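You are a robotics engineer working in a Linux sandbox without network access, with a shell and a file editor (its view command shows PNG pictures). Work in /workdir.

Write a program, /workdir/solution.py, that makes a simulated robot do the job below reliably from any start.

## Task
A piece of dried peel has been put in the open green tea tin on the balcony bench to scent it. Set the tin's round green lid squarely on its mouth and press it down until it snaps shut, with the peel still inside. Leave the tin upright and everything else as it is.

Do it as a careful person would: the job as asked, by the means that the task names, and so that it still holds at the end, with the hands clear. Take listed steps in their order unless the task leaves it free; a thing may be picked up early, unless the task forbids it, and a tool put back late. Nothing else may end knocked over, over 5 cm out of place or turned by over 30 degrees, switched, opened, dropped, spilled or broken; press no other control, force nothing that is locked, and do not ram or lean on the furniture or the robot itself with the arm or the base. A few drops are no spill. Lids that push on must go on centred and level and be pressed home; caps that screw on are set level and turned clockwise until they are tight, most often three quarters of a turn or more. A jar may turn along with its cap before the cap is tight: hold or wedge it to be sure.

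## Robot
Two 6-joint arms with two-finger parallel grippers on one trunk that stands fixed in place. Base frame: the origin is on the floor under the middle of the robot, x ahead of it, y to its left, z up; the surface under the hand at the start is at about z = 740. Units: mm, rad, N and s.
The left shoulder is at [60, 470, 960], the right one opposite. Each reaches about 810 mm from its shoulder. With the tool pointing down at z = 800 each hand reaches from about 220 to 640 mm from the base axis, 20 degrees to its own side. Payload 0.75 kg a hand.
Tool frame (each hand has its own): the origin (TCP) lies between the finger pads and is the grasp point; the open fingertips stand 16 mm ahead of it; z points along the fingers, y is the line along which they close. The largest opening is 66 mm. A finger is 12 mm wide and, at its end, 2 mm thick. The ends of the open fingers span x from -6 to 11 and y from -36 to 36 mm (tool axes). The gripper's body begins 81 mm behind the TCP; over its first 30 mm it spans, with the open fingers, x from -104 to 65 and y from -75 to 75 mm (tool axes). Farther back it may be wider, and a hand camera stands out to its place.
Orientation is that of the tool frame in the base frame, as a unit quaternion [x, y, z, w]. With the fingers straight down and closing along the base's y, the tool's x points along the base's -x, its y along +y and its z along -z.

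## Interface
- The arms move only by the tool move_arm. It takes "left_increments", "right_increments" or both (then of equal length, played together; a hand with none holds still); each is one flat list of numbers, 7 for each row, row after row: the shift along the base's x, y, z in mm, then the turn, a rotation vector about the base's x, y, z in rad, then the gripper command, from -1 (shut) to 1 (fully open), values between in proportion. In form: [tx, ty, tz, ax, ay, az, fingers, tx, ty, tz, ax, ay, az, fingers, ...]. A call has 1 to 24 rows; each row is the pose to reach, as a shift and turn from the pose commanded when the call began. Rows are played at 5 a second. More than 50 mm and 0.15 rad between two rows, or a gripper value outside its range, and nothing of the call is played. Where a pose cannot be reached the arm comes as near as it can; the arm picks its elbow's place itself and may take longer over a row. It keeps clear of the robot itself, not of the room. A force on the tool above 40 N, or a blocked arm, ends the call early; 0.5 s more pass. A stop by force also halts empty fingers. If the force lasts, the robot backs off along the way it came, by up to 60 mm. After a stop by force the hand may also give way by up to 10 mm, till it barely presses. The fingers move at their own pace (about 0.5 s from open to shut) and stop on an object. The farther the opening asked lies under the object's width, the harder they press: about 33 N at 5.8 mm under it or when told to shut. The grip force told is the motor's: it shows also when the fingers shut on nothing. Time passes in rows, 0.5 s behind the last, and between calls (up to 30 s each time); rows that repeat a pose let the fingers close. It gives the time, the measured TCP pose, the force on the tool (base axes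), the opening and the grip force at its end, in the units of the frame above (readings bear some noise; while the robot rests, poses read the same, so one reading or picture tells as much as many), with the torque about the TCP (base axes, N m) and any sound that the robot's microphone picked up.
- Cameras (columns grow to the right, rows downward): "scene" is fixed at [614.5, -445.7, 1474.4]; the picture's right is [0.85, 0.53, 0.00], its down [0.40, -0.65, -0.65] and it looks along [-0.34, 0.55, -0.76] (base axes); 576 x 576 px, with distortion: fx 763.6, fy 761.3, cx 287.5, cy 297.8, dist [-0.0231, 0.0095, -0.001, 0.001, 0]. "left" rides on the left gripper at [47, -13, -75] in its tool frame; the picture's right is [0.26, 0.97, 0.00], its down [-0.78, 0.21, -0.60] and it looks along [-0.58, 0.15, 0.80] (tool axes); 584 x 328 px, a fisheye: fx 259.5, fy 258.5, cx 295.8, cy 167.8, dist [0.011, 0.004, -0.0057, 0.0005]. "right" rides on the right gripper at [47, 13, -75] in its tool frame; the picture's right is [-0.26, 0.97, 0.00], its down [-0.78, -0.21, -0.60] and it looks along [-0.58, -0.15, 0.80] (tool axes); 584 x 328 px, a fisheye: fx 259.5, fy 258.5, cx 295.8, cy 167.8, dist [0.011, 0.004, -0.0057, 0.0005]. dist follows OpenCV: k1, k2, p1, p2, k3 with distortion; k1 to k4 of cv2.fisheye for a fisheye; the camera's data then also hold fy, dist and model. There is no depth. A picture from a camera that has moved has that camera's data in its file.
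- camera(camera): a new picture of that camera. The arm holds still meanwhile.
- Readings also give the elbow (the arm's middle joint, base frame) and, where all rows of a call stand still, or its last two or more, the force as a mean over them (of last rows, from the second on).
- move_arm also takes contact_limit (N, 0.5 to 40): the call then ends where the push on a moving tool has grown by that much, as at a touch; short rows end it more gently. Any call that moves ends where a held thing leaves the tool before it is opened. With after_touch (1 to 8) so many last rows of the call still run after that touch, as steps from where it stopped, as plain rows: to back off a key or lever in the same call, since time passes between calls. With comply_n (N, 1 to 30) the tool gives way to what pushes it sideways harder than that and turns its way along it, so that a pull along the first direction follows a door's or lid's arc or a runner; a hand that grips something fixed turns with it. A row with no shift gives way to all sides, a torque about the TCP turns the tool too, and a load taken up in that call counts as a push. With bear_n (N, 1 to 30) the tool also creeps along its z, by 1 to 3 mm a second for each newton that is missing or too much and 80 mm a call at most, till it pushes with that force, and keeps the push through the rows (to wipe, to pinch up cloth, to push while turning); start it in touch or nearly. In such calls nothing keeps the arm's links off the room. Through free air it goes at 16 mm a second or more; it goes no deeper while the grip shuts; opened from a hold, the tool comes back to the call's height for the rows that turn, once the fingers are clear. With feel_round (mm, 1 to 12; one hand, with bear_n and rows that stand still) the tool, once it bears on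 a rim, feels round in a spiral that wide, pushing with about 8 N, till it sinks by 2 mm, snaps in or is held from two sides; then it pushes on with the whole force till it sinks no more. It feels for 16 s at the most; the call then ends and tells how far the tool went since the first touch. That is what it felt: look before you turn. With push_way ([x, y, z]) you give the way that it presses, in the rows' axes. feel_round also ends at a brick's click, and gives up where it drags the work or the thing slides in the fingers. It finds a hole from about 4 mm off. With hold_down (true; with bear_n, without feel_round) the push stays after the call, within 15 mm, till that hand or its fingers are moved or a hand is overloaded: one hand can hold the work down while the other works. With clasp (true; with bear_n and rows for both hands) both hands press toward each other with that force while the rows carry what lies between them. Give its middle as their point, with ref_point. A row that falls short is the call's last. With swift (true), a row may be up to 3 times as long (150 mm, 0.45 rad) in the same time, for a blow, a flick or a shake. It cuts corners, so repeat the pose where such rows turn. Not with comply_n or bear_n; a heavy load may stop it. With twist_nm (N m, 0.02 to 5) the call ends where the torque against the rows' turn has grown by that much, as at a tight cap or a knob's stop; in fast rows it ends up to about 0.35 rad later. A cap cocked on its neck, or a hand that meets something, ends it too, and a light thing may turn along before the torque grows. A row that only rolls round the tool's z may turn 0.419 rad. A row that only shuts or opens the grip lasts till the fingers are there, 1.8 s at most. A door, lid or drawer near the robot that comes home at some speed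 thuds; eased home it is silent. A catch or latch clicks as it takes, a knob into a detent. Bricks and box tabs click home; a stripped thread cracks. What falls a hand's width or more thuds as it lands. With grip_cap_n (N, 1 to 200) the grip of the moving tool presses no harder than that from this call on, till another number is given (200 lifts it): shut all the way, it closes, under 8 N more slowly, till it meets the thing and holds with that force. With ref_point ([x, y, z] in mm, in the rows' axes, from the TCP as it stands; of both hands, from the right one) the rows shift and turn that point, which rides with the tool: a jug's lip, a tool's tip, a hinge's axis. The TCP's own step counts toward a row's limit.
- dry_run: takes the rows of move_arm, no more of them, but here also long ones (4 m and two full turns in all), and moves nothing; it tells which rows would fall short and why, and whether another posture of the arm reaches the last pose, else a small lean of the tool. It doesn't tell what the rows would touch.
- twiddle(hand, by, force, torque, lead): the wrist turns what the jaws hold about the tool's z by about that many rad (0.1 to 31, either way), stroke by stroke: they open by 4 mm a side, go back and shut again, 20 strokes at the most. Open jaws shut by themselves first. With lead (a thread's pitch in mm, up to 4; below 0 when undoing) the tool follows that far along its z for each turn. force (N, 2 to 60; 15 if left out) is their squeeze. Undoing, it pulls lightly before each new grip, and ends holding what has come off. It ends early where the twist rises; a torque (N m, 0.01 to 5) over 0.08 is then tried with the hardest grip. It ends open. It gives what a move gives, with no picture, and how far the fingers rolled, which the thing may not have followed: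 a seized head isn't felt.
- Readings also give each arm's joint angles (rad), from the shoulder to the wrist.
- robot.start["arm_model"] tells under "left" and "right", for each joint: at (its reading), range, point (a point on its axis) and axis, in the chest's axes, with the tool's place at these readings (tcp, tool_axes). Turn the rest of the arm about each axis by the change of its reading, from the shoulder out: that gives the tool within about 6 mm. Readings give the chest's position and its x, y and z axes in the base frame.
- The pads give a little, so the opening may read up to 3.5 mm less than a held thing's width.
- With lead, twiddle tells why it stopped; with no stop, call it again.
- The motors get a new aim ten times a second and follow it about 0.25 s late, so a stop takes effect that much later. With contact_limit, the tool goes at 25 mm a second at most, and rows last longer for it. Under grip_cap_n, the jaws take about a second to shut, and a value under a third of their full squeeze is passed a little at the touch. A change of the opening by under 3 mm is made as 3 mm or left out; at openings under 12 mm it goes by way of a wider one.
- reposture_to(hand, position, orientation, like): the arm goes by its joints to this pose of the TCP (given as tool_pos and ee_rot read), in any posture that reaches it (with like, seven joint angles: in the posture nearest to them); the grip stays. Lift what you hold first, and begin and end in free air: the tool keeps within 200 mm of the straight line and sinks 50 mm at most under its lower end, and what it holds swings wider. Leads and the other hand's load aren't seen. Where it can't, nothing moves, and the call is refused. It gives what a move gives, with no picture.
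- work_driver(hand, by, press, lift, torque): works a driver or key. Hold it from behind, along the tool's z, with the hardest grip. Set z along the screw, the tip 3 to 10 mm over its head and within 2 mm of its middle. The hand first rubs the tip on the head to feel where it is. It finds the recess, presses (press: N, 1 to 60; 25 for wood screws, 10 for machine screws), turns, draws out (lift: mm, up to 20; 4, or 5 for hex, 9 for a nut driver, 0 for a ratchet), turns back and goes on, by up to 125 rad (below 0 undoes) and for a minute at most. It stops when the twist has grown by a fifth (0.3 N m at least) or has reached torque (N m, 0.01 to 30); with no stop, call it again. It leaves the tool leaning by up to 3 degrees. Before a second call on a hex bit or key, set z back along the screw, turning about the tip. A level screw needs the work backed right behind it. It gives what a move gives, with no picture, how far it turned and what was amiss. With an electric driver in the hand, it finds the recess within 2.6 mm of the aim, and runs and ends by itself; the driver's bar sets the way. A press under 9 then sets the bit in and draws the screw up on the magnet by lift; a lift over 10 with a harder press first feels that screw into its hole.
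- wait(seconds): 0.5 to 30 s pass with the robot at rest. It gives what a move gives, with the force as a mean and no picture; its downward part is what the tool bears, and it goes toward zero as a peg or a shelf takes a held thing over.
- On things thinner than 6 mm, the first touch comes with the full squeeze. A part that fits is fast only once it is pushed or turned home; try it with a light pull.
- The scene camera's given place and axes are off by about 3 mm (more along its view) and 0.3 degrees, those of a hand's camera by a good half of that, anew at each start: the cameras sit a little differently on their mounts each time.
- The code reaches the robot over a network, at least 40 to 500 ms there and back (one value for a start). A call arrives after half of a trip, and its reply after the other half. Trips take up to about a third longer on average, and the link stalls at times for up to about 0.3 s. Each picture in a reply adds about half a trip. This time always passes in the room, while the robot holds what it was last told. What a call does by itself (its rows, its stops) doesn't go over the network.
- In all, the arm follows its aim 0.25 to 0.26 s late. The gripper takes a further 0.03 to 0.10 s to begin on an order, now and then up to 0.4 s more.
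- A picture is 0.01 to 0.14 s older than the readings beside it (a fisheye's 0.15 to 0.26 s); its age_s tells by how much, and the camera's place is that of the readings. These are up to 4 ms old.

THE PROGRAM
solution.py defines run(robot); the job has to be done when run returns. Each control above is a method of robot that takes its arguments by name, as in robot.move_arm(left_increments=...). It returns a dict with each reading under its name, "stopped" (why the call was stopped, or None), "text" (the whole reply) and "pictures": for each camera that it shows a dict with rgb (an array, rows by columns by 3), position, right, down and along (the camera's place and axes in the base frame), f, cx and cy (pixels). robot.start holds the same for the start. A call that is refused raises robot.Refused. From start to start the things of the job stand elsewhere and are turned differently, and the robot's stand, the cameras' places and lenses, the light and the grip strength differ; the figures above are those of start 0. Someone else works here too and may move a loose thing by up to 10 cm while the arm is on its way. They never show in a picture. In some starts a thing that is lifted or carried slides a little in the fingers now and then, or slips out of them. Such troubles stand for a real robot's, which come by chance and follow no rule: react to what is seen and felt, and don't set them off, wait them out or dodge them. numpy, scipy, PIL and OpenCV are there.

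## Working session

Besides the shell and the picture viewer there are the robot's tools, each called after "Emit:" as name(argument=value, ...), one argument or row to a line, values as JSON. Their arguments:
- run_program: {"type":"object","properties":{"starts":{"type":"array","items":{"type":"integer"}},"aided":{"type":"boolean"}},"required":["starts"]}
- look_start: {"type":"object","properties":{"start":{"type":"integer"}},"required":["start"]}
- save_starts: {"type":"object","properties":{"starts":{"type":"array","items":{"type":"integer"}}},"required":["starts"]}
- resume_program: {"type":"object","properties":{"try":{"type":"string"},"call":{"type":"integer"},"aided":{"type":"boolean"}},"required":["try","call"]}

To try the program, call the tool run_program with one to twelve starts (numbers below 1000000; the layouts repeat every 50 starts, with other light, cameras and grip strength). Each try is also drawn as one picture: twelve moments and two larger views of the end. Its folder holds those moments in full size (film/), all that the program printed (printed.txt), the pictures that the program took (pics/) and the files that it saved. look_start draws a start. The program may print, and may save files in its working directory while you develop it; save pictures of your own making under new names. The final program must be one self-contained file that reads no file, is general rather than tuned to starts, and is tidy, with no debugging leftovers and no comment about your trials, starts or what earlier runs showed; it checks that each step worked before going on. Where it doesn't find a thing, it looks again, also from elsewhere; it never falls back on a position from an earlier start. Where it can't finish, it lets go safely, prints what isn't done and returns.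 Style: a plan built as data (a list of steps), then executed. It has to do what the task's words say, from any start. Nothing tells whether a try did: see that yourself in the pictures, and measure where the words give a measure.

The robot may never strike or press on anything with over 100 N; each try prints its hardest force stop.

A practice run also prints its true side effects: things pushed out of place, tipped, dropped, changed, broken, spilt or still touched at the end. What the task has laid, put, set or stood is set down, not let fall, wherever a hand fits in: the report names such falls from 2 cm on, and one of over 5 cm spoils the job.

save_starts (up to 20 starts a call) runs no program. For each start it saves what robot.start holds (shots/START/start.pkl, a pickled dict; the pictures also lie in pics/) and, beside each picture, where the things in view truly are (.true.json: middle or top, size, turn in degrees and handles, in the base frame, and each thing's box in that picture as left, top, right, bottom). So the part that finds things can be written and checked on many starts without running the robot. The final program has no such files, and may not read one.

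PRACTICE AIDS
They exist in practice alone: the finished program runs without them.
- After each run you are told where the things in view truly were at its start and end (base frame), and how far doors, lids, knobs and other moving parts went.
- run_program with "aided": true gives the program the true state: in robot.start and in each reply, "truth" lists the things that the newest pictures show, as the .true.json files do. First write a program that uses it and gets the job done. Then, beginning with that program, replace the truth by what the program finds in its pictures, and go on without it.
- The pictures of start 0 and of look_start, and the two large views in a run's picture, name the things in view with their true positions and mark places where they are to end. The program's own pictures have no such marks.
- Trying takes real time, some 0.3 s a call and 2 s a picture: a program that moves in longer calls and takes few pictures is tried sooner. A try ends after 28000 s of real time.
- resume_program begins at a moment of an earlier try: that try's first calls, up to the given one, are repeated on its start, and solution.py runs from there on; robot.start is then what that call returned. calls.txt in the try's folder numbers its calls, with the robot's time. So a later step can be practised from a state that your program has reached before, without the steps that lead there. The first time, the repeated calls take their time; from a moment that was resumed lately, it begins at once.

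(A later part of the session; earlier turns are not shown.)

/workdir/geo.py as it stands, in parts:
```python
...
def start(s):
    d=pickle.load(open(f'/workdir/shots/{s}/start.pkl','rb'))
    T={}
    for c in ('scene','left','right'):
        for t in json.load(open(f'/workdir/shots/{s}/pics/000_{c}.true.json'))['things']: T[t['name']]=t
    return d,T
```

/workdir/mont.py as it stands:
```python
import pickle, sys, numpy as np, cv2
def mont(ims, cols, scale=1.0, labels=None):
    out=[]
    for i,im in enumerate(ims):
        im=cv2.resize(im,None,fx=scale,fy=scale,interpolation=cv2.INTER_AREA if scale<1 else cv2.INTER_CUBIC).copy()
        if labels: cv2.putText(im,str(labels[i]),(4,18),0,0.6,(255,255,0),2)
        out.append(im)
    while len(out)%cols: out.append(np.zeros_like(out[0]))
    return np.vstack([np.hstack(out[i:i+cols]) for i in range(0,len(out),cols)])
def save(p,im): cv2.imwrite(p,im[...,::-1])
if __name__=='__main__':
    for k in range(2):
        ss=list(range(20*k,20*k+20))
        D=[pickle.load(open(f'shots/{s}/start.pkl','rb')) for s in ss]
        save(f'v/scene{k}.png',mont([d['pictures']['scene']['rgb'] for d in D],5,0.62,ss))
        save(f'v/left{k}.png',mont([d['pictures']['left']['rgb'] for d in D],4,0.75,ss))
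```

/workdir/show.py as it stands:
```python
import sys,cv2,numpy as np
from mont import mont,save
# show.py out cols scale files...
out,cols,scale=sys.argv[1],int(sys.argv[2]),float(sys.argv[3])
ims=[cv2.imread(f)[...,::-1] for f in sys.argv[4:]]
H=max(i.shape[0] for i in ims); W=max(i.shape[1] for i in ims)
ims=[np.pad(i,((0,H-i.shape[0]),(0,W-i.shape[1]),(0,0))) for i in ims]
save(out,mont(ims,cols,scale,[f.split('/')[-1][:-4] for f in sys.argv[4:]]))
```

View /workdir/v/a.png

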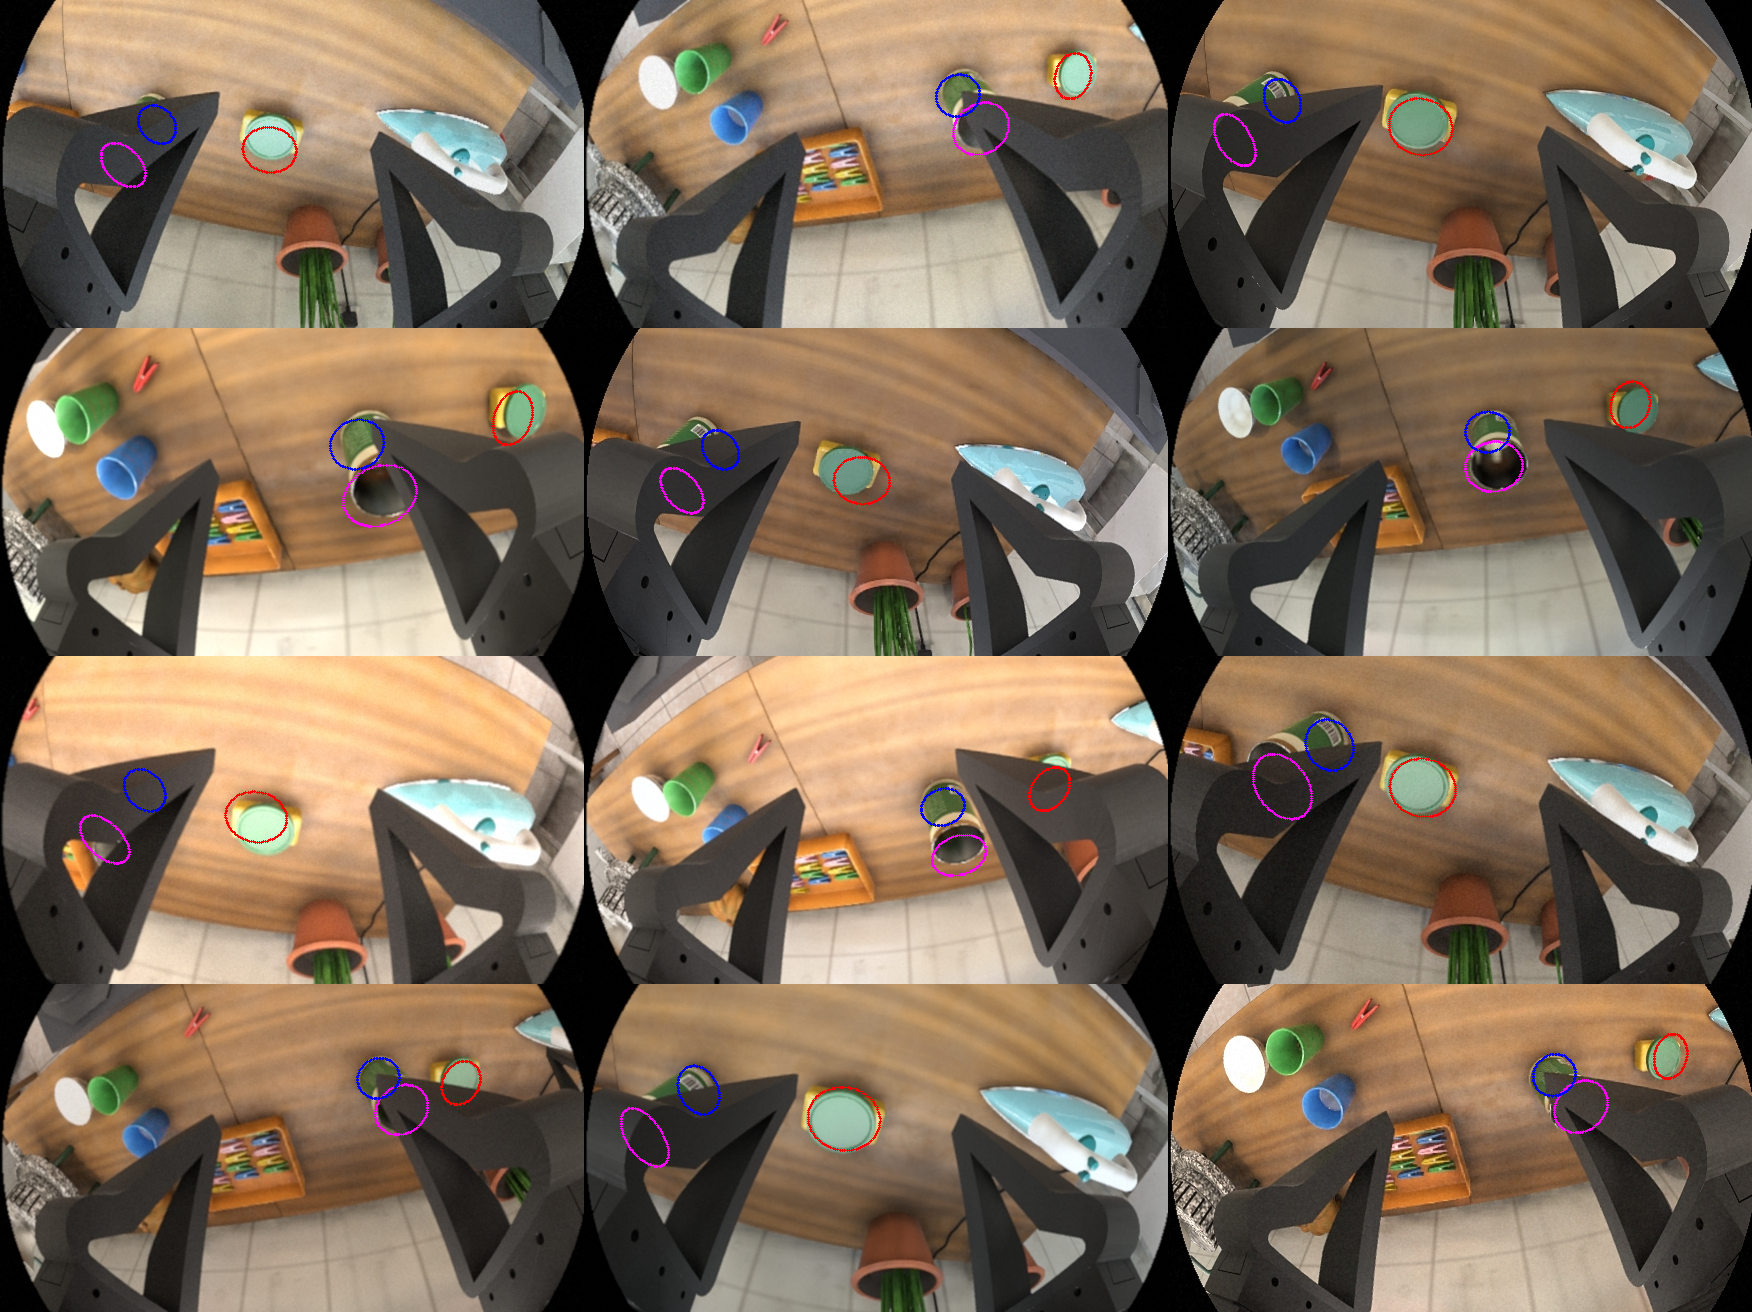

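```bash
cd /workdir; cat > kin.py <<'E'
import numpy as np
from scipy.spatial.transform import Rotation as Rot
SG={'left':-1,'right':1}
L1,L2,L3,OFF=305.9,300.0,200.0,0.1974
LO=np.array([-3.054,-1.815,0.035,-3.054,-1.833,-3.054]); HI=np.array([3.054,1.222,3.107,3.054,2.199,3.054])
def Rz(a): c,s=np.cos(a),np.sin(a); return np.array([[c,-s,0],[s,c,0],[0,0,1.]])
def Ry(a): c,s=np.cos(a),np.sin(a); return np.array([[c,0,s],[0,1.,0],[-s,0,c]])
def shoulder(side): return np.array([60.,-470*SG[side],960])
def fk(side,q):
    s=SG[side]; A=Rz(s*q[0]); E=shoulder(side)+L1*(A@Ry(q[1]+OFF))[:,2]
    B=A@Ry(q[1]+q[2]); W=E+L2*B[:,2]; R=B@Rz(s*q[3])@Ry(q[4])@Rz(s*q[5])
    return W+L3*R[:,2],R
def ik(side,p,R):
    s=SG[side]; w=np.array(p)-L3*R[:,2]-shoulder(side); d=np.linalg.norm(w)
    if d>L1+L2: return []
    h=np.arctan2(w[1],w[0]); a=np.arctan2(np.hypot(w[0],w[1]),w[2])
    u=a-np.arccos((L1**2+d*d-L2**2)/(2*L1*d)); f=a+np.arccos((L2**2+d*d-L1**2)/(2*L2*d))
    M=(Rz(h)@Ry(f)).T@R; out=[]
    for k in (1,-1):
        q5=k*np.arccos(np.clip(M[2,2],-1,1)); q4=np.arctan2(k*M[1,2],k*M[0,2]); q6=np.arctan2(k*M[2,1],-k*M[2,0])
        out.append(np.array([s*h,u-OFF,f-u+OFF,s*q4,q5,s*q6]))
    return out
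def tool_R(yaw,pitch,roll=0.0): return Rz(yaw)@Ry(np.pi/2+pitch)@Rz(roll)
def q6(o,side): q=o[side+'_joint angles']; return np.array(q[:2]+q[3:])
E
cat > t2.py <<'E'
from geo import *; from kin import *
for s in (0,1,5):
  d,T=start(s)
  for side in SG:
    q=np.delete(d['arm_model'][side]['at'],2); p,R=fk(side,q)
    print(p-d[side+'_tool_pos'],np.degrees(Rot.from_matrix(R@Rot.from_quat(d[side+'_ee_rot']).as_matrix().T).as_rotvec()),d[side+'_tool_pos'],d['arm_model'][side]['point'][1],d['chest position'])
D=np.radians
for side in SG:
  for lid in ([460,30],[510,130]):
    for yaw in (-30,-15,0,15,30):
      o=''
      for roll in (90,-90):
        R=tool_R(D(yaw),D(27),D(roll)); p=np.array([*lid,777.])-45*np.array([np.cos(D(yaw)),np.sin(D(yaw)),0])
        for q in ik(side,p,R):
            if (q>LO).all() and (q<HI).all(): o+=f' r{roll} {np.round(np.degrees(q)).astype(int).tolist()}'
      print(side,lid,yaw,o)
print(tool_R(0,0,D(90)))
# platform / table edges
for s,pts in ((13,[(0,395),(300,555)]),(10,[(60,100),(130,570)])):
    pass
E
python3 t2.py
```

```text
[ 0.126 -0.285 -0.392] [ 0.029  0.015 -0.072] [280.9, 73.2, 1054.3] [60.0, 470.0, 0.0] [-0.1, -0.0, 960.0]
[ 0.172  0.053 -0.317] [ 0.043  0.093 -0.032] [347.8, -232.7, 1085.5] [60.0, -470.0, 0.0] [-0.1, -0.0, 960.0]
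[ 0.041 -0.442 -0.613] [-0.038  0.091 -0.051] [336.8, 108.9, 1029.7] [60.0, 470.0, 0.0] [-0.1, 0.1, 960.0]
[ 0.194  0.012 -0.518] [-0.053  0.034 -0.027] [385.7, -161.7, 973.3] [60.0, -470.0, 0.0] [-0.1, 0.1, 960.0]
[ 0.239 -0.274 -0.181] [-0.026  0.087 -0.087] [314.6, 162.5, 1035.1] [60.0, 470.0, 0.0] [0.1, -0.1, 959.9]
[ 0.181  0.285 -0.635] [-0.032  0.033  0.027] [336.3, -110.5, 1044.4] [60.0, -470.0, 0.0] [0.1, -0.1, 959.9]
left [460, 30] -30  r90 [58, 44, 109, -140, 40, 71] r90 [58, 44, 109, 40, -40, -109] r-90 [58, 44, 109, -140, 40, -109] r-90 [58, 44, 109, 40, -40, 71]
left [460, 30] -15  r90 [64, 47, 100, -110, 46, 55] r90 [64, 47, 100, 70, -46, -125] r-90 [64, 47, 100, -110, 46, -125] r-90 [64, 47, 100, 70, -46, 55]
left [460, 30] 0  r90 [68, 53, 86, -86, 56, 42] r90 [68, 53, 86, 94, -56, -138] r-90 [68, 53, 86, -86, 56, -138] r-90 [68, 53, 86, 94, -56, 42]
left [460, 30] 15  r90 [70, 62, 66, -71, 70, 33] r90 [70, 62, 66, 109, -70, -147] r-90 [70, 62, 66, -71, 70, -147] r-90 [70, 62, 66, 109, -70, 33]
left [460, 30] 30 
left [510, 130] -30  r90 [42, 40, 119, -165, 43, 84] r90 [42, 40, 119, 15, -43, -96] r-90 [42, 40, 119, -165, 43, -96] r-90 [42, 40, 119, 15, -43, 84]
left [510, 130] -15  r90 [50, 42, 114, -133, 45, 71] r90 [50, 42, 114, 47, -45, -109] r-90 [50, 42, 114, -133, 45, -109] r-90 [50, 42, 114, 47, -45, 71]
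left [510, 130] 0  r90 [56, 46, 104, -105, 50, 57] r90 [56, 46, 104, 75, -50, -123] r-90 [56, 46, 104, -105, 50, -123] r-90 [56, 46, 104, 75, -50, 57]
left [510, 130] 15  r90 [59, 51, 89, -83, 60, 45] r90 [59, 51, 89, 97, -60, -135] r-90 [59, 51, 89, -83, 60, -135] r-90 [59, 51, 89, 97, -60, 45]
left [510, 130] 30  r90 [60, 60, 70, -68, 73, 37] r90 [60, 60, 70, 112, -73, -143] r-90 [60, 60, 70, -68, 73, -143] r-90 [60, 60, 70, 112, -73, 37]
right [460, 30] -30 
right [460, 30] -15 
right [460, 30] 0  r90 [71, 62, 66, -78, 59, -151] r90 [71, 62, 66, 102, -59, 29] r-90 [71, 62, 66, -78, 59, 29] r-90 [71, 62, 66, 102, -59, -151]
right [460, 30] 15  r90 [67, 54, 84, -98, 45, -138] r90 [67, 54, 84, 82, -45, 42] r-90 [67, 54, 84, -98, 45, 42] r-90 [67, 54, 84, 82, -45, -138]
right [460, 30] 30  r90 [62, 49, 96, -127, 36, -122] r90 [62, 49, 96, 53, -36, 58] r-90 [62, 49, 96, -127, 36, 58] r-90 [62, 49, 96, 53, -36, -122]
right [510, 130] -30 
right [510, 130] -15 
right [510, 130] 0 
right [510, 130] 15 
right [510, 130] 30  r90 [62, 66, 56, -92, 28, -161] r90 [62, 66, 56, 88, -28, 19] r-90 [62, 66, 56, -92, 28, 19] r-90 [62, 66, 56, 88, -28, -161]
[[ 0. -0.  1.]
 [ 1.  0.  0.]
 [-0.  1.  0.]]
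```

View /workdir/v/scene1.png

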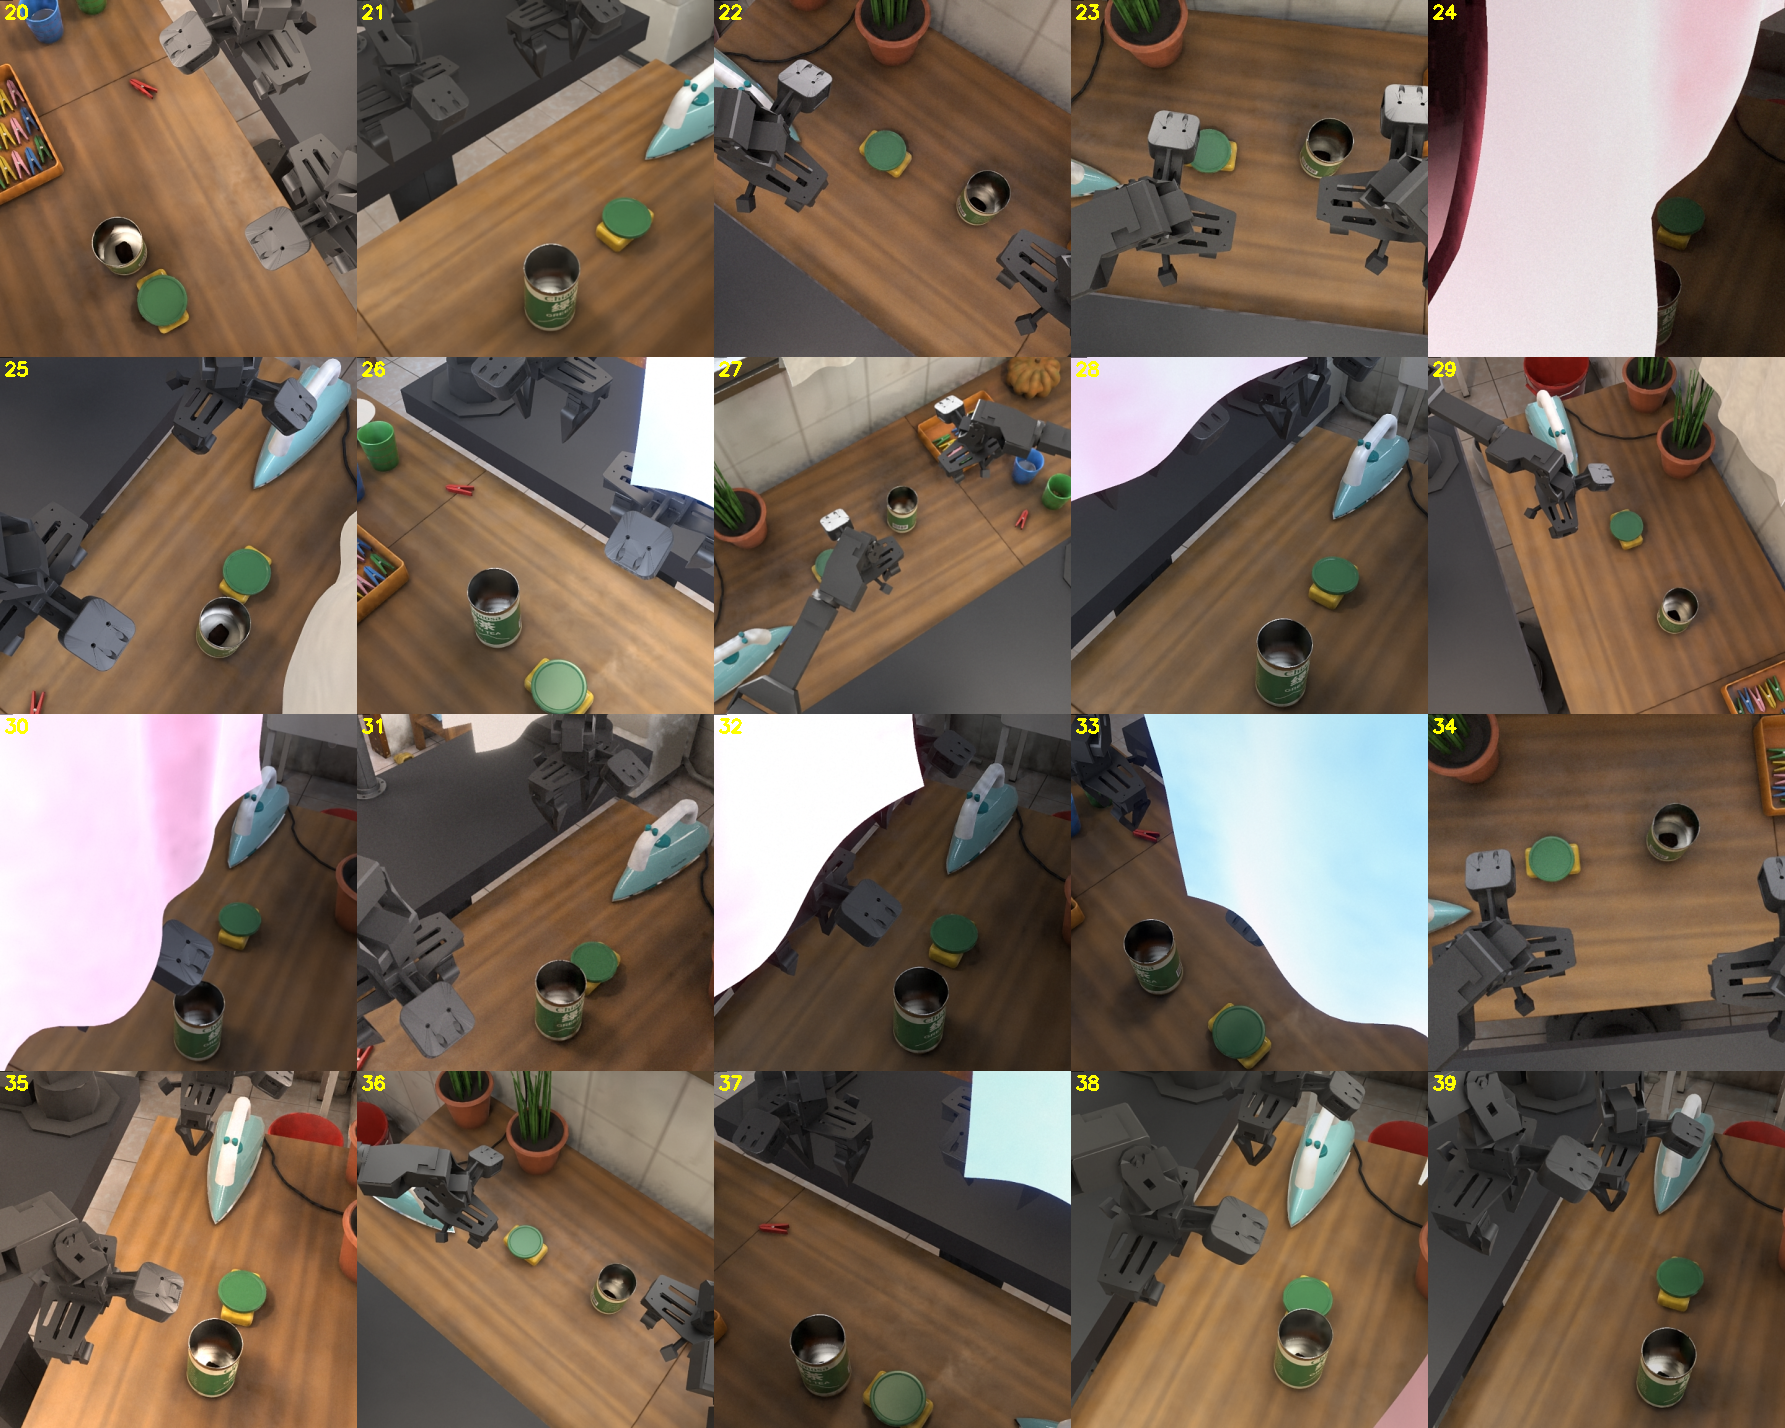

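```bash
cd /workdir; cat > lib0.py <<'E'
import pickle
np.set_printoptions(precision=2, suppress=True, linewidth=200)
D=np.radians
LOG=[]
def rv(R): return Rot.from_matrix(R).as_rotvec()
def ex(w): return Rot.from_rotvec(w).as_matrix()
class Arm:
    def __init__(s,robot,side):
        s.r=robot; s.side=side; s.read(robot.start); s.p=s.mp.copy(); s.R=s.mR.copy(); s.g=s.gap/33-1
    def read(s,o):
        k=s.side; s.o=o; s.mp=np.array(o[k+'_tool_pos'],float); s.mR=Rot.from_quat(o[k+'_ee_rot']).as_matrix(); s.q=q6(o,k); s.gap=o[k+'_finger_gap']; s.F=np.array(o[k+'_contact_force'])
    def play(s,poses,quiet=False,**kw):
        for k in range(0,len(poses),24):
            ch=poses[k:k+24]; rows=[]
            for p,R,g in ch: rows+=[*(p-s.p),*rv(R@s.R.T),g]
            o=s.r.move_arm(**{s.side+'_increments':[float(v) for v in rows]},**kw); s.read(o)
            s.p,s.R,s.g=ch[-1]
            LOG.append(('move',s.side,s.p,s.R,s.g,{k:v for k,v in o.items() if k!='pictures'}))
            extra=[l for l in o['text'].split('\n') if not l.startswith(('left_','right_','chest','time_s','left joints','right joints','truth'))]
            if extra: print('   >>',extra)
            if o['stopped']:
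                s.p,s.R=s.mp.copy(),s.mR.copy(); break
        if not quiet: print(s.side[0],'t',o['time_s'],'at',s.mp,'err',s.mp-s.p,np.degrees(rv(s.mR@s.R.T)),'F',s.F,'gap',s.gap,o[s.side+'_gripper_force'])
        return o
    def line(s,p=None,R=None,g=None,step=25,astep=0.1,hold=1,**kw):
        p=s.p if p is None else np.array(p,float); R=s.R if R is None else R; g=s.g if g is None else g
        d=p-s.p; w=rv(R@s.R.T); n=max(1,int(np.ceil(max(np.linalg.norm(d)/step,np.linalg.norm(w)/astep))))
        return s.play([(s.p+d*i/n,ex(w*i/n)@s.R,g) for i in list(range(1,n+1))+[n]*hold],**kw)
    def sol(s,p,R):
        S=[q for q in ik(s.side,p,R) if (q>LO).all() and (q<HI).all()]
        return min(S,key=lambda q:np.abs(q-s.q).sum()+10*(q[4]<0))
    def travel(s,p,R,g=None):
        g=s.g if g is None else g; q0=s.sol(s.p,s.R); q1=s.sol(p,R); n=2
        while True:
            P=[fk(s.side,q0+(q1-q0)*i/n) for i in range(n+1)]
            if all(np.linalg.norm(a[0]-b[0])<35 and np.linalg.norm(rv(a[1]@b[1].T))<0.13 for a,b in zip(P,P[1:])): break
            n+=1
        return s.play([(a,b,g) for a,b in P[1:]+P[-1:]])
    def settle(s,p,R,n=3,**kw):
        for _ in range(n): s.line(s.p+np.array(p)-s.mp,R@s.mR.T@s.R,**kw)
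    def pic(s,c=None):
        c=c or s.side; o=s.r.camera(camera=c); LOG.append(('pic',c,o['pictures'][c],o.get('truth'),s.o and {k:v for k,v in s.o.items() if k!='pictures'})); s.truth=o.get('truth'); return o['pictures'][c]
def tr(o,name):
    for t in o:
        if t['name']==name: return t
def dump(): pickle.dump(LOG,open('log.pkl','wb'))
E
cat > e1.py <<'E'
def run(robot):
    lid=np.array(tr(robot.start['truth'],'lid')['centre'])
    L=Arm(robot,'left'); R=tool_R(0,D(28),D(-90))
    L.travel(lid+[-80,0,150],R,0.0)
    L.line(lid+[-80,0,60])
    for ax in range(3):
        for sg in (1,-1):
            for i in range(8): L.line(L.p+np.eye(3)[ax]*sg*2)
    robot.wait(seconds=3)
    L.line()
    L.settle(lid+[-80,0,30],R); L.pic()
    L.settle(lid+[-65,0,12],R); L.pic(); L.pic('scene')
    L.settle(lid+[-43,0,2],R); L.pic(); L.pic('scene'); print(tr(L.truth,'lid'),tr(L.truth,'laundry soap'))
    L.line(g=-0.45); L.pic(); print(tr(L.truth,'lid'),tr(L.truth,'laundry soap'))
    L.line(L.p+[0,0,10],g=-0.6,step=5); L.pic();print(tr(L.truth,'lid'),tr(L.truth,'laundry soap'))
    L.line(L.p+[0,0,30],g=-1,step=5); L.pic();L.pic('scene');print(tr(L.truth,'lid'),tr(L.truth,'laundry soap'))
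    L.line(L.p+[0,0,100],tool_R(0,D(5),D(-90))); L.pic();L.pic('scene');print(tr(L.truth,'lid'),tr(L.truth,'laundry soap'))
    dump()
E
cat kin.py lib0.py e1.py > solution.py
```

```text
(no output)
```

Emit:
run_program(
  starts=[7],
  aided=true,
)

```text
start 7: the program ran to its end; ended at 89 s after 77 calls; force stops 0; side effects: tea caddy/cap is still touched; picture: runs/004_start7/film.png
truly, at the start (base frame, mm): green tea tin middle [530.0, -112.0, 803.0], turned 90.0 degrees; lid middle [510.0, 80.0, 777.0], turned 90.0 degrees; laundry soap middle [510.0, 80.0, 756.0], turned 90.0 degrees; iron heat dial middle [430.0, 395.0, 819.0], turned to 0.0 degrees (shut 0.0, open 270.0); dried peel middle [530.0, -112.0, 749.0], turned 90.0 degrees; clothes peg middle [350.0, -392.0, 745.0], turned 120.0 degrees; iron middle [430.0, 380.0, 816.0], turned 90.0 degrees
truly, at the end (base frame, mm): green tea tin middle [530.0, -112.0, 803.0], turned 90.0 degrees; lid middle [517.0, 81.0, 892.0], turned 89.0 degrees; laundry soap middle [507.0, 81.0, 756.0], turned 87.0 degrees; dried peel middle [530.0, -112.0, 749.0], turned 90.0 degrees; spring onion pot middle [730.0, 220.0, 919.0], turned 90.0 degrees; iron heat dial middle [430.0, 395.0, 819.0], turned to 0.0 degrees (shut 0.0, open 270.0); iron middle [430.0, 380.0, 816.0], turned 90.0 degrees; iron cord middle [659.0, 391.0, 772.0]; clothes peg middle [350.0, -392.0, 745.0], turned 120.0 degrees
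truly, parts that move: iron heat dial turns from 0 (shut) to 270 (open) degrees: 0 at the start, 0 to 0 on the way, 0 at the end
30.   79.5 806.4] err [-2.7  3.2  3.5] [ 1.18 -0.7   1.18] F [-4.8  9.6  5. ] gap 33.0 0.0
l t 73.8 at [444.6  81.5 790.1] err [-3.1  4.7  4.6] [ 1.1  -0.57  0.85] F [-8.2 11.6  7.1] gap 33.0 0.2
l t 74.8 at [446.1  78.8 788.2] err [-2.   3.5  3.8] [ 0.83 -0.62  0.5 ] F [-6.6 12.3  6.3] gap 33.0 0.0
l t 75.9 at [445.5  80.6 787. ] err [-1.5  4.1  1.8] [ 0.88 -0.09  0.9 ] F [-3.9  8.7  4.5] gap 33.0 0.0
l t 77.6 at [465.6  80.3 780.9] err [-2.9  4.4  3.7] [ 0.76 -0.32  0.94] F [-8.3 11.   7.5] gap 33.0 0.2
l t 78.7 at [466.9  79.4 779.3] err [-3.   3.8  4. ] [ 0.65 -0.56  0.96] F [-8.4 10.8  8.1] gap 33.0 0.0
l t 79.8 at [467.2  79.3 778.3] err [-2.8  3.1  3.3] [ 0.99 -0.43  0.87] F [-7.5 11.7  7.5] gap 33.0 0.0
{'name': 'lid', 'centre': [510.0, 80.0, 777.0], 'size': [86.0, 86.0, 10.0], 'yaw': 90.0, 'tilt': 0, 'foot_top_z': [772.0, 781.0]} {'name': 'laundry soap', 'centre': [510.0, 80.0, 756.0], 'size': [100.0, 55.0, 32.0], 'yaw': 90.0, 'tilt': 0, 'foot_top_z': [740.0, 772.0]}
l t 81.7 at [468.4  77.9 780.3] err [-1.6  1.7  5.3] [ 0.7  -0.72  0.89] F [-4.9  7.9  7.3] gap 19.4 2.9
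{'name': 'lid', 'centre': [510.0, 79.0, 777.0], 'size': [86.0, 86.0, 10.0], 'yaw': 90.0, 'tilt': 0, 'foot_top_z': [772.0, 782.0]} {'name': 'laundry soap', 'centre': [513.0, 79.0, 756.0], 'size': [100.0, 55.0, 32.0], 'yaw': 90.0, 'tilt': 0, 'foot_top_z': [740.0, 772.0]}
l t 83.8 at [468.9  77.6 784.3] err [-1.1  1.4 -0.7] [ 0.87 -0.91  0.9 ] F [ 4.8 -7.7 -2.3] gap 16.0 15.7
{'name': 'lid', 'centre': [513.0, 78.0, 779.0], 'size': [86.0, 86.0, 10.0], 'yaw': 91.0, 'tilt': 3, 'foot_top_z': [771.0, 786.0]} {'name': 'laundry soap', 'centre': [514.0, 79.0, 757.0], 'size': [100.0, 55.0, 32.0], 'yaw': 90.0, 'tilt': 1, 'foot_top_z': [740.0, 773.0]}
l t 86.1 at [469.8  78.8 809.7] err [-0.2  2.6 -5.3] [ 1.14 -0.61  1.25] F [  7.8 -11.6  -6.6] gap 8.5 22.6
{'name': 'lid', 'centre': [511.0, 78.0, 791.0], 'size': [86.0, 86.0, 10.0], 'yaw': 87.0, 'tilt': 27, 'foot_top_z': [765.0, 817.0]} {'name': 'laundry soap', 'centre': [508.0, 80.0, 756.0], 'size': [100.0, 55.0, 32.0], 'yaw': 88.0, 'tilt': 0, 'foot_top_z': [740.0, 772.0]}
l t 88.6 at [469.3  77.9 898.8] err [ -0.7   1.7 -16.2] [2.28 0.79 0.88] F [  8.5 -14.5  -9.2] gap 7.8 22.1
{'name': 'lid', 'centre': [517.0, 81.0, 892.0], 'size': [86.0, 86.0, 10.0], 'yaw': 89.0, 'tilt': 12, 'foot_top_z': [875.0, 909.0]} {'name': 'laundry soap', 'centre': [507.0, 81.0, 756.0], 'size': [100.0, 55.0, 32.0], 'yaw': 87.0, 'tilt': 0, 'foot_top_z': [740.0, 772.0]}
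```

```bash
cd /workdir; head -58 runs/004_start7/printed.txt | cut -c1-110; ls runs/004_start7/pics/*.png; P=runs/004_start7/pics; python3 show.py v/a.png 3 1 $(ls $P/*_left.png | tail -7)
```

```text
l t 9.6 at [430.8  81.1 933.2] err [0.8 1.1 6.2] [ 0.33 -0.71  1.33] F [ 1.2 -3.8  3.7] gap 33.0 0.1
l t 11.3 at [429.8  82.1 844.2] err [-0.2  2.1  7.2] [ 0.71 -0.64  1.18] F [0.4 0.1 5.3] gap 33.0 0.1
l t 12.4 at [429.9  81.8 842.7] err [-2.1  1.8  5.7] [ 0.79 -0.64  1.04] F [-3.9  0.9  4.3] gap 33.0 0.0
l t 13.5 at [431.2  82.7 842.2] err [-2.8  2.7  5.2] [ 0.79 -0.64  1.04] F [-5.6  6.2  6.3] gap 33.0 0.1
l t 14.6 at [433.   83.1 841.7] err [-3.   3.1  4.7] [ 0.97 -0.46  1.06] F [-6.2 10.4  5. ] gap 33.0 0.1
l t 15.7 at [435.   83.5 840.9] err [-3.   3.5  3.9] [ 0.9  -0.52  1.01] F [-7.3 11.   4.5] gap 33.0 0.1
l t 16.7 at [437.2  83.  841.4] err [-2.8  3.   4.4] [ 0.9  -0.52  1.01] F [-6.   9.2  5.2] gap 33.0 0.0
l t 17.8 at [438.9  83.6 841.4] err [-3.1  3.6  4.4] [ 0.9  -0.52  1.01] F [-7.5 12.3  6.2] gap 33.0 0.1
l t 18.9 at [441.3  83.5 841.4] err [-2.7  3.5  4.4] [ 0.9  -0.52  1.01] F [-8.6 11.7  4.4] gap 33.0 0.1
l t 20.0 at [443.2  84.1 840.8] err [-2.8  4.1  3.8] [ 0.9  -0.52  1.01] F [-6.5 11.2  5. ] gap 33.0 0.1
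l t 21.1 at [443.4  83.8 840.8] err [-0.6  3.8  3.8] [ 0.9  -0.52  1.01] F [-4.3  8.2  5.1] gap 33.0 0.2
l t 22.2 at [442.4  82.7 840.9] err [0.4 2.7 3.9] [ 0.83 -0.46  0.97] F [ 0.7 -1.1  2.5] gap 33.0 0.0
l t 23.3 at [440.6  81.  840.7] err [0.6 1.  3.7] [ 0.78 -0.46  0.75] F [ 2.7 -2.4  1.2] gap 33.0 0.0
l t 24.4 at [438.8  80.8 839.9] err [0.8 0.8 2.9] [ 0.78 -0.46  0.75] F [ 4.5 -4.8  0.8] gap 33.0 0.1
l t 25.5 at [436.2  80.9 838.7] err [0.2 0.9 1.7] [ 1.   -0.46  0.7 ] F [ 2.4 -3.7  0.2] gap 33.0 0.0
l t 26.6 at [434.4  80.9 837.8] err [0.4 0.9 0.8] [ 1.15 -0.39  0.6 ] F [ 4.5 -5.5 -1.1] gap 33.0 0.0
l t 27.7 at [431.8  81.7 836.3] err [-0.2  1.7 -0.7] [ 1.18 -0.28  0.71] F [ 4.8 -6.8 -1.4] gap 33.0 0.0
l t 28.8 at [430.2  81.7 835.5] err [ 0.2  1.7 -1.5] [ 1.29 -0.16  0.68] F [ 5.2 -5.9 -2. ] gap 33.0 0.1
l t 29.9 at [429.3  83.6 833.8] err [-0.7  1.6 -3.2] [ 1.43 -0.16  0.77] F [ 4.5 -8.4 -2.5] gap 33.0 0.1
l t 31.0 at [428.2  85.8 831.7] err [-1.8  1.8 -5.3] [1.7  0.02 0.64] F [  5.  -10.1  -4.9] gap 33.0 0.0
l t 32.1 at [427.3  88.1 829.9] err [-2.7  2.1 -7.1] [1.83 0.02 0.72] F [  4.8 -11.8  -5.9] gap 33.0 0.1
l t 33.2 at [427.3  90.5 828.7] err [-2.7  2.5 -8.3] [2.15 0.06 0.82] F [  5.3 -13.5  -7.8] gap 33.0 0.1
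l t 34.3 at [426.8  92.9 827.2] err [-3.2  2.9 -9.8] [2.31 0.13 0.72] F [  4.8 -13.3  -9.3] gap 33.0 0.1
l t 35.4 at [427.4  95.2 826. ] err [ -2.6   3.2 -11. ] [2.44 0.13 0.81] F [  5.9 -13.7  -9.2] gap 33.0 0.0
l t 36.6 at [427.5  97.7 825.5] err [ -2.5   3.7 -11.5] [2.52 0.2  0.85] F [  5.1 -13.5  -9.7] gap 33.0 0.0
l t 37.7 at [426.7  99.2 825.7] err [ -3.3   3.2 -11.3] [2.36 0.13 0.95] F [  5.9 -15.1  -9.8] gap 33.0 0.0
l t 38.8 at [426.7  99.3 825.9] err [ -3.3   5.3 -11.1] [2.36 0.13 0.95] F [ 0.  -4.3 -6.6] gap 33.0 0.0
l t 39.9 at [426.7  99.4 825.9] err [ -3.3   7.4 -11.1] [2.47 0.24 0.92] F [-2.3  4.5 -5.6] gap 33.0 0.0
l t 41.0 at [428.   96.9 828.4] err [-2.   6.9 -8.6] [2.22 0.13 0.86] F [-1.2  5.8 -4.3] gap 33.0 0.2
l t 42.1 at [428.1  93.3 830.7] err [-1.9  5.3 -6.3] [2.04 0.09 0.85] F [-2.6  7.  -2.8] gap 33.0 0.1
l t 43.2 at [428.3  92.4 831.5] err [-1.7  6.4 -5.5] [1.97 0.02 0.81] F [-3.3  7.1 -1.8] gap 33.0 0.0
l t 44.3 at [428.5  89.3 833.6] err [-1.5  5.3 -3.4] [1.61 0.02 0.78] F [-4.4  9.4 -0.3] gap 33.0 0.0
l t 45.4 at [428.5  86.6 835.3] err [-1.5  4.6 -1.7] [ 1.39 -0.12  0.83] F [-3.6  9.8  1.5] gap 33.0 0.1
l t 46.5 at [428.7  83.8 837.5] err [-1.3  3.8  0.5] [ 1.07 -0.16  0.74] F [-5.  12.3  3.6] gap 33.0 0.1
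l t 47.5 at [428.3  83.7 837.4] err [-1.7  3.7 -1.6] [ 1.32 -0.05  0.79] F [-2.1  6.2  0.4] gap 33.0 0.1
l t 48.6 at [428.3  83.7 837.5] err [-1.7  3.7 -3.5] [ 1.4  -0.05  0.65] F [ 0.   1.3 -1.1] gap 33.0 0.1
l t 49.7 at [428.2  84.1 837.3] err [-1.8  4.1 -5.7] [1.61 0.02 0.78] F [ 1.4 -0.4 -4.1] gap 33.0 0.0
l t 50.8 at [427.9  84.5 837. ] err [-2.1  4.5 -8. ] [1.86 0.13 0.83] F [ 0.2  2.7 -2.6] gap 33.0 0.0
l t 51.9 at [427.8  84.6 837. ] err [ -2.2   4.6 -10. ] [2.06 0.24 0.67] F [-0.9  3.4 -4.1] gap 33.0 0.1
l t 53.0 at [427.7  84.7 837.4] err [ -2.3   4.7 -11.6] [2.35 0.31 0.65] F [ 1.7 -0.3 -5.8] gap 33.0 0.0
l t 54.1 at [427.5  84.9 837.4] err [ -2.5   4.9 -13.6] [2.49 0.45 0.74] F [ 3.7 -2.2 -7.8] gap 33.0 0.0
l t 55.2 at [427.3  84.8 838.4] err [ -2.7   4.8 -14.6] [2.49 0.45 0.74] F [ 2.1 -6.2 -9.5] gap 33.0 0.1
l t 56.3 at [427.3  84.8 838.7] err [ -2.7   4.8 -12.3] [2.49 0.45 0.74] F [ 2.5 -5.2 -7.5] gap 33.0 0.1
l t 57.4 at [427.5  84.6 839. ] err [ -2.5   4.6 -10. ] [2.26 0.31 0.79] F [ 0.7 -2.3 -4.6] gap 33.0 0.0
l t 58.5 at [427.8  83.8 840.1] err [-2.2  3.8 -6.9] [1.9  0.09 0.77] F [ 3.3 -4.9 -4.1] gap 33.0 0.2
l t 59.6 at [427.9  83.7 840.4] err [-2.1  3.7 -4.6] [1.79 0.06 0.79] F [ 0.5 -1.2 -3.3] gap 33.0 0.1
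l t 60.7 at [428.5  83.4 840.8] err [-1.5  3.4 -2.2] [ 1.5  -0.09  0.81] F [-0.7  1.7  0. ] gap 33.0 0.0
l t 61.8 at [428.7  83.  841.2] err [-1.3  3.   0.2] [ 1.32 -0.28  0.79] F [-2.6  3.2  2.1] gap 33.0 0.1
l t 62.9 at [428.9  82.9 841.3] err [-1.1  2.9  2.3] [ 1.18 -0.28  0.71] F [-2.3  5.3  2.7] gap 33.0 0.0
l t 64.1 at [429.1  82.2 841.6] err [-0.9  2.2  4.6] [ 0.76 -0.52  0.93] F [-0.9  3.1  4.2] gap 33.0 0.0
l t 68.9 at [429.   82.1 841.2] err [-1.   2.1  4.2] [ 0.92 -0.46  0.83] F [-0.9  5.5  3.9] gap 33.0 0.0
l t 70.2 at [428.4  81.9 807.5] err [-2.6  4.   4.7] [ 1.13 -0.51  0.96] F [-6.5  8.7  5.9] gap 33.0 0.0
l t 71.3 at [429.9  79.7 806.4] err [-2.7  3.7  4.1] [ 1.15 -0.6   1.07] F [-6.9 11.7  6.6] gap 33.0 0.2
l t 72.4 at [430.   79.5 806.4] err [-2.7  3.2  3.5] [ 1.18 -0.7   1.18] F [-4.8  9.6  5. ] gap 33.0 0.0
l t 73.8 at [444.6  81.5 790.1] err [-3.1  4.7  4.6] [ 1.1  -0.57  0.85] F [-8.2 11.6  7.1] gap 33.0 0.2
l t 74.8 at [446.1  78.8 788.2] err [-2.   3.5  3.8] [ 0.83 -0.62  0.5 ] F [-6.6 12.3  6.3] gap 33.0 0.0
l t 75.9 at [445.5  80.6 787. ] err [-1.5  4.1  1.8] [ 0.88 -0.09  0.9 ] F [-3.9  8.7  4.5] gap 33.0 0.0
l t 77.6 at [465.6  80.3 780.9] err [-2.9  4.4  3.7] [ 0.76 -0.32  0.94] F [-8.3 11.   7.5] gap 33.0 0.2
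runs/004_start7/pics/000_left.png
runs/004_start7/pics/000_right.png
runs/004_start7/pics/000_scene.png
runs/004_start7/pics/069_left.png
runs/004_start7/pics/074_left.png
runs/004_start7/pics/075_scene.png
runs/004_start7/pics/079_left.png
runs/004_start7/pics/080_scene.png
runs/004_start7/pics/082_left.png
runs/004_start7/pics/084_left.png
runs/004_start7/pics/087_left.png
runs/004_start7/pics/088_scene.png
runs/004_start7/pics/090_left.png
runs/004_start7/pics/091_scene.png
```

View /workdir/v/a.png

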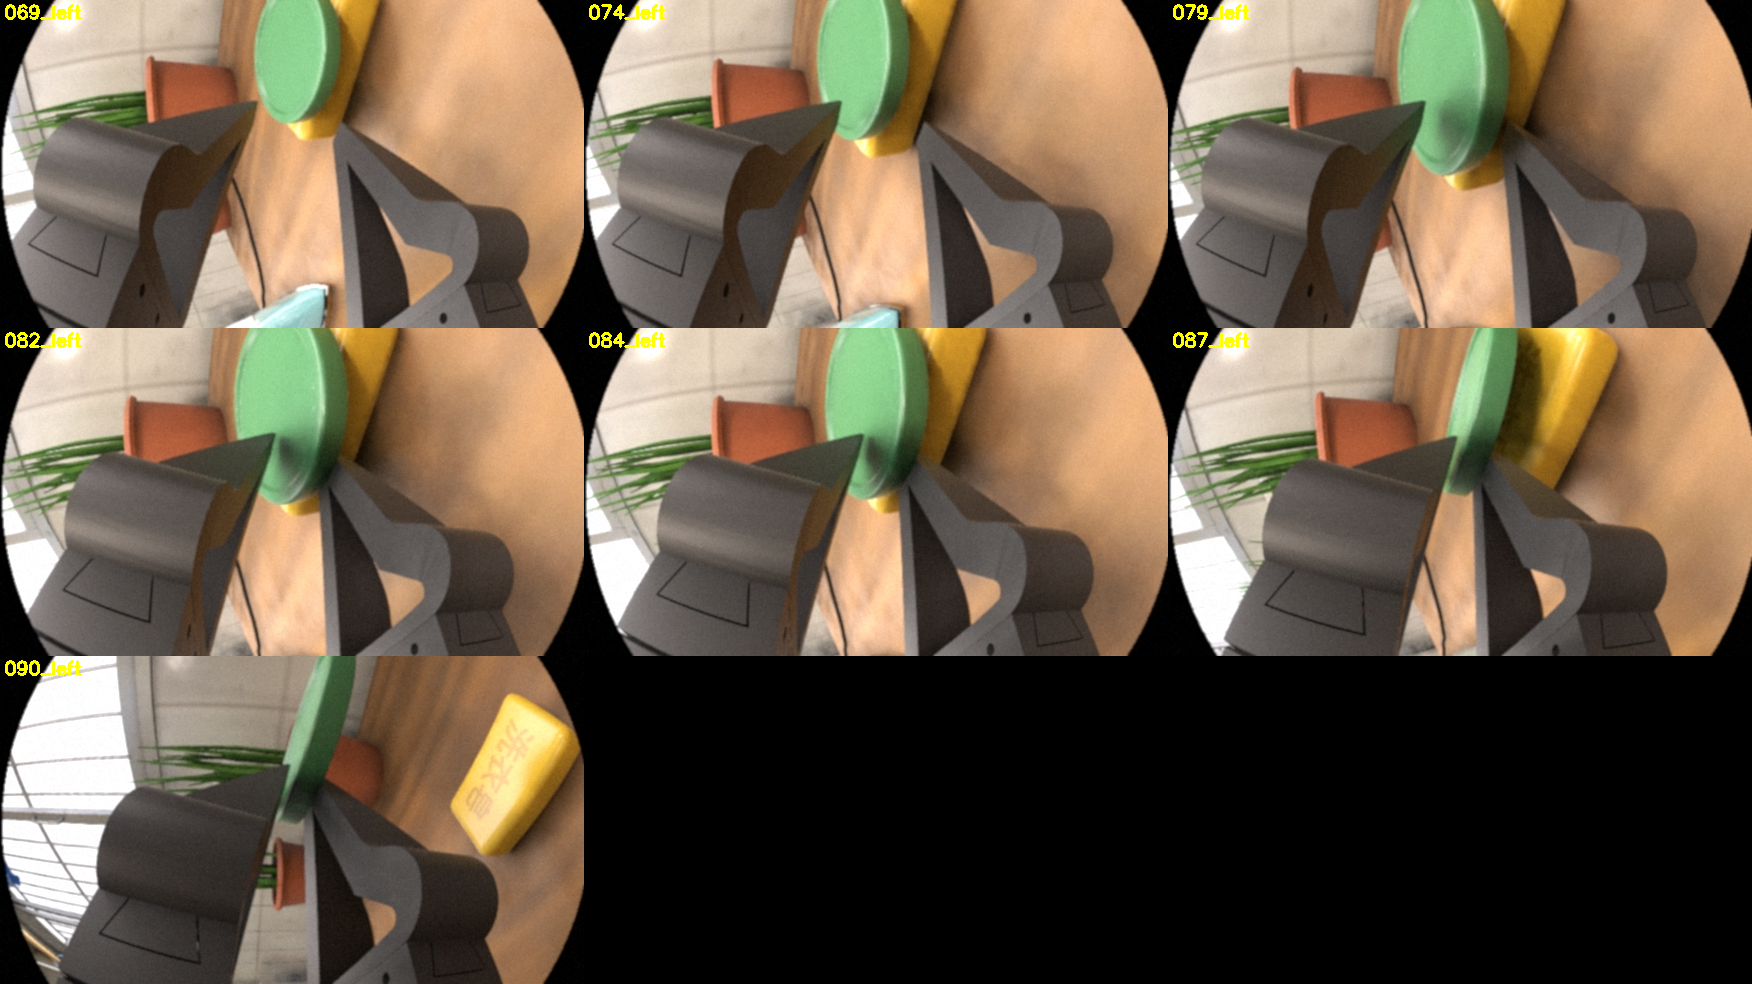

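```bash
cd /workdir; cat > t3.py <<'E'
import pickle,sys,numpy as np
from kin import *
np.set_printoptions(precision=1, suppress=True, linewidth=200)
log=pickle.load(open(sys.argv[1],'rb')); prev=None
for e in log:
    if e[0]!='move': continue
    _,side,p,R,g,o=e; q=q6(o,side); S=ik(side,p,R); qc=min(S,key=lambda x:np.abs(x-q).sum())
    if prev is not None: print('err',(q-qc)*1000,' dq',(q-prev)*1000)
    prev=q
E
python3 t3.py runs/004_start7/log.pkl | sed -n '1,64p' | awk 'NR%2==1'
```

```text
err [  3.6   0.5 -17.6  11.1  29.6 -13.8]  dq [   83.    22.   241.  -585.  -262. -1425.]
err [  8.7  -5.6  -4.   20.6  28.8 -22.4]  dq [ 0.  4.  0. -2. -3.  0.]
err [  8.9  -6.5   0.6  18.9  29.2 -19.3]  dq [-5.  1. -4. -2. -1. -3.]
err [  8.   -6.6   0.4  20.   29.5 -20.1]  dq [-5.  2. -6. -1. -1. -5.]
err [  7.   -5.7   1.4  18.   28.9 -17.8]  dq [-5.  2. -5. -4. -2. -4.]
err [  4.   -3.7  -2.6  18.   25.9 -18.8]  dq [0. 0. 0. 0. 0. 0.]
err [  3.    2.4 -11.6  16.   20.5 -24.1]  dq [6. 2. 0. 0. 0. 0.]
err [  2.9   6.5 -13.4  13.9  20.2 -23.3]  dq [5. 0. 5. 0. 3. 3.]
err [  3.7  10.4 -11.   15.6  19.8 -23.4]  dq [5. 0. 7. 2. 3. 4.]
err [  5.6  16.3 -15.7  19.4  20.6 -24.2]  dq [2. 0. 5. 0. 0. 3.]
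err [  7.8  24.  -12.6  20.6  23.5 -24.7]  dq [-2.  0.  9. -5.  0.  5.]
err [  8.   29.6 -12.2  19.8  26.3 -24.2]  dq [-2.  0.  9. -6.  0.  7.]
err [  7.3  33.1 -12.7  20.2  27.  -25.6]  dq [-4. -4.  9. -5. -2.  5.]
err [  7.3  28.1  -4.7  16.2  27.  -19.6]  dq [ 0. -2.  1.  0.  0.  0.]
err [  3.   20.6  -0.2  14.8  23.3 -19.2]  dq [  0.   0. -11.   5.   0.  -9.]
err [  2.8  13.    2.4  13.6  21.5 -17.7]  dq [ 0.  0. -4.  2.  1. -3.]
err [  3.6   5.3   0.3  15.4  20.6 -18.2]  dq [ 4.  0. -9.  7.  2. -5.]
err [  3.6   6.3  -1.9  16.   21.  -18. ]  dq [ 0.  0. -1.  5.  2. -5.]
err [  4.6  16.   -3.   12.4  20.8 -16.1]  dq [ 0.  0.  0.  3.  0. -6.]
err [  4.6  23.6  -3.9  14.7  21.4 -19.2]  dq [ 0. -2.  0.  3.  1. -7.]
err [  4.6  33.1  -6.6  12.9  21.  -18.1]  dq [ 0.  0.  0.  3.  0. -5.]
err [  4.6  30.1  -6.6  16.9  21.  -22.1]  dq [0. 0. 0. 0. 0. 0.]
err [  4.6  20.6  -5.9  16.7  21.4 -22.2]  dq [ 0.  0.  0. -7.  0.  9.]
err [  4.6   9.   -5.   18.4  21.8 -23.1]  dq [ 0.  0.  0. -3.  0.  7.]
err [  4.6  -0.7  -5.9  19.   22.  -27. ]  dq [ 0.  0.  0. -2.  0.  1.]
err [  4.6  -3.6  -5.2  17.3  24.1 -21.4]  dq [ 0.  0.  0. -2.  2.  2.]
err [  7.6  -4.8   1.3  22.1  30.  -20.8]  dq [ -2.   7. -12.  -2.  -1.   2.]
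err [  7.3  -9.5  10.6  17.2  27.1 -16.5]  dq [-33.  49. -29. -46. -27.  26.]
err [  2.4  -3.2   3.6  17.9  16.5 -15.1]  dq [  0.   2.  -4.  21.   2. -13.]
err [ 7.1 -6.4  8.3 15.1 27.8 -7.2]  dq [-2.  7. -9.  0.  0.  0.]
err [  7.6  -4.9   0.   14.9  27.4 -16.5]  dq [ 0.  0. -3. -5.  3.  1.]
err [  5.6  24.  -16.6   9.9  34.   -5.1]  dq [ -2. -65.  16.  51.   0. -71.]
```

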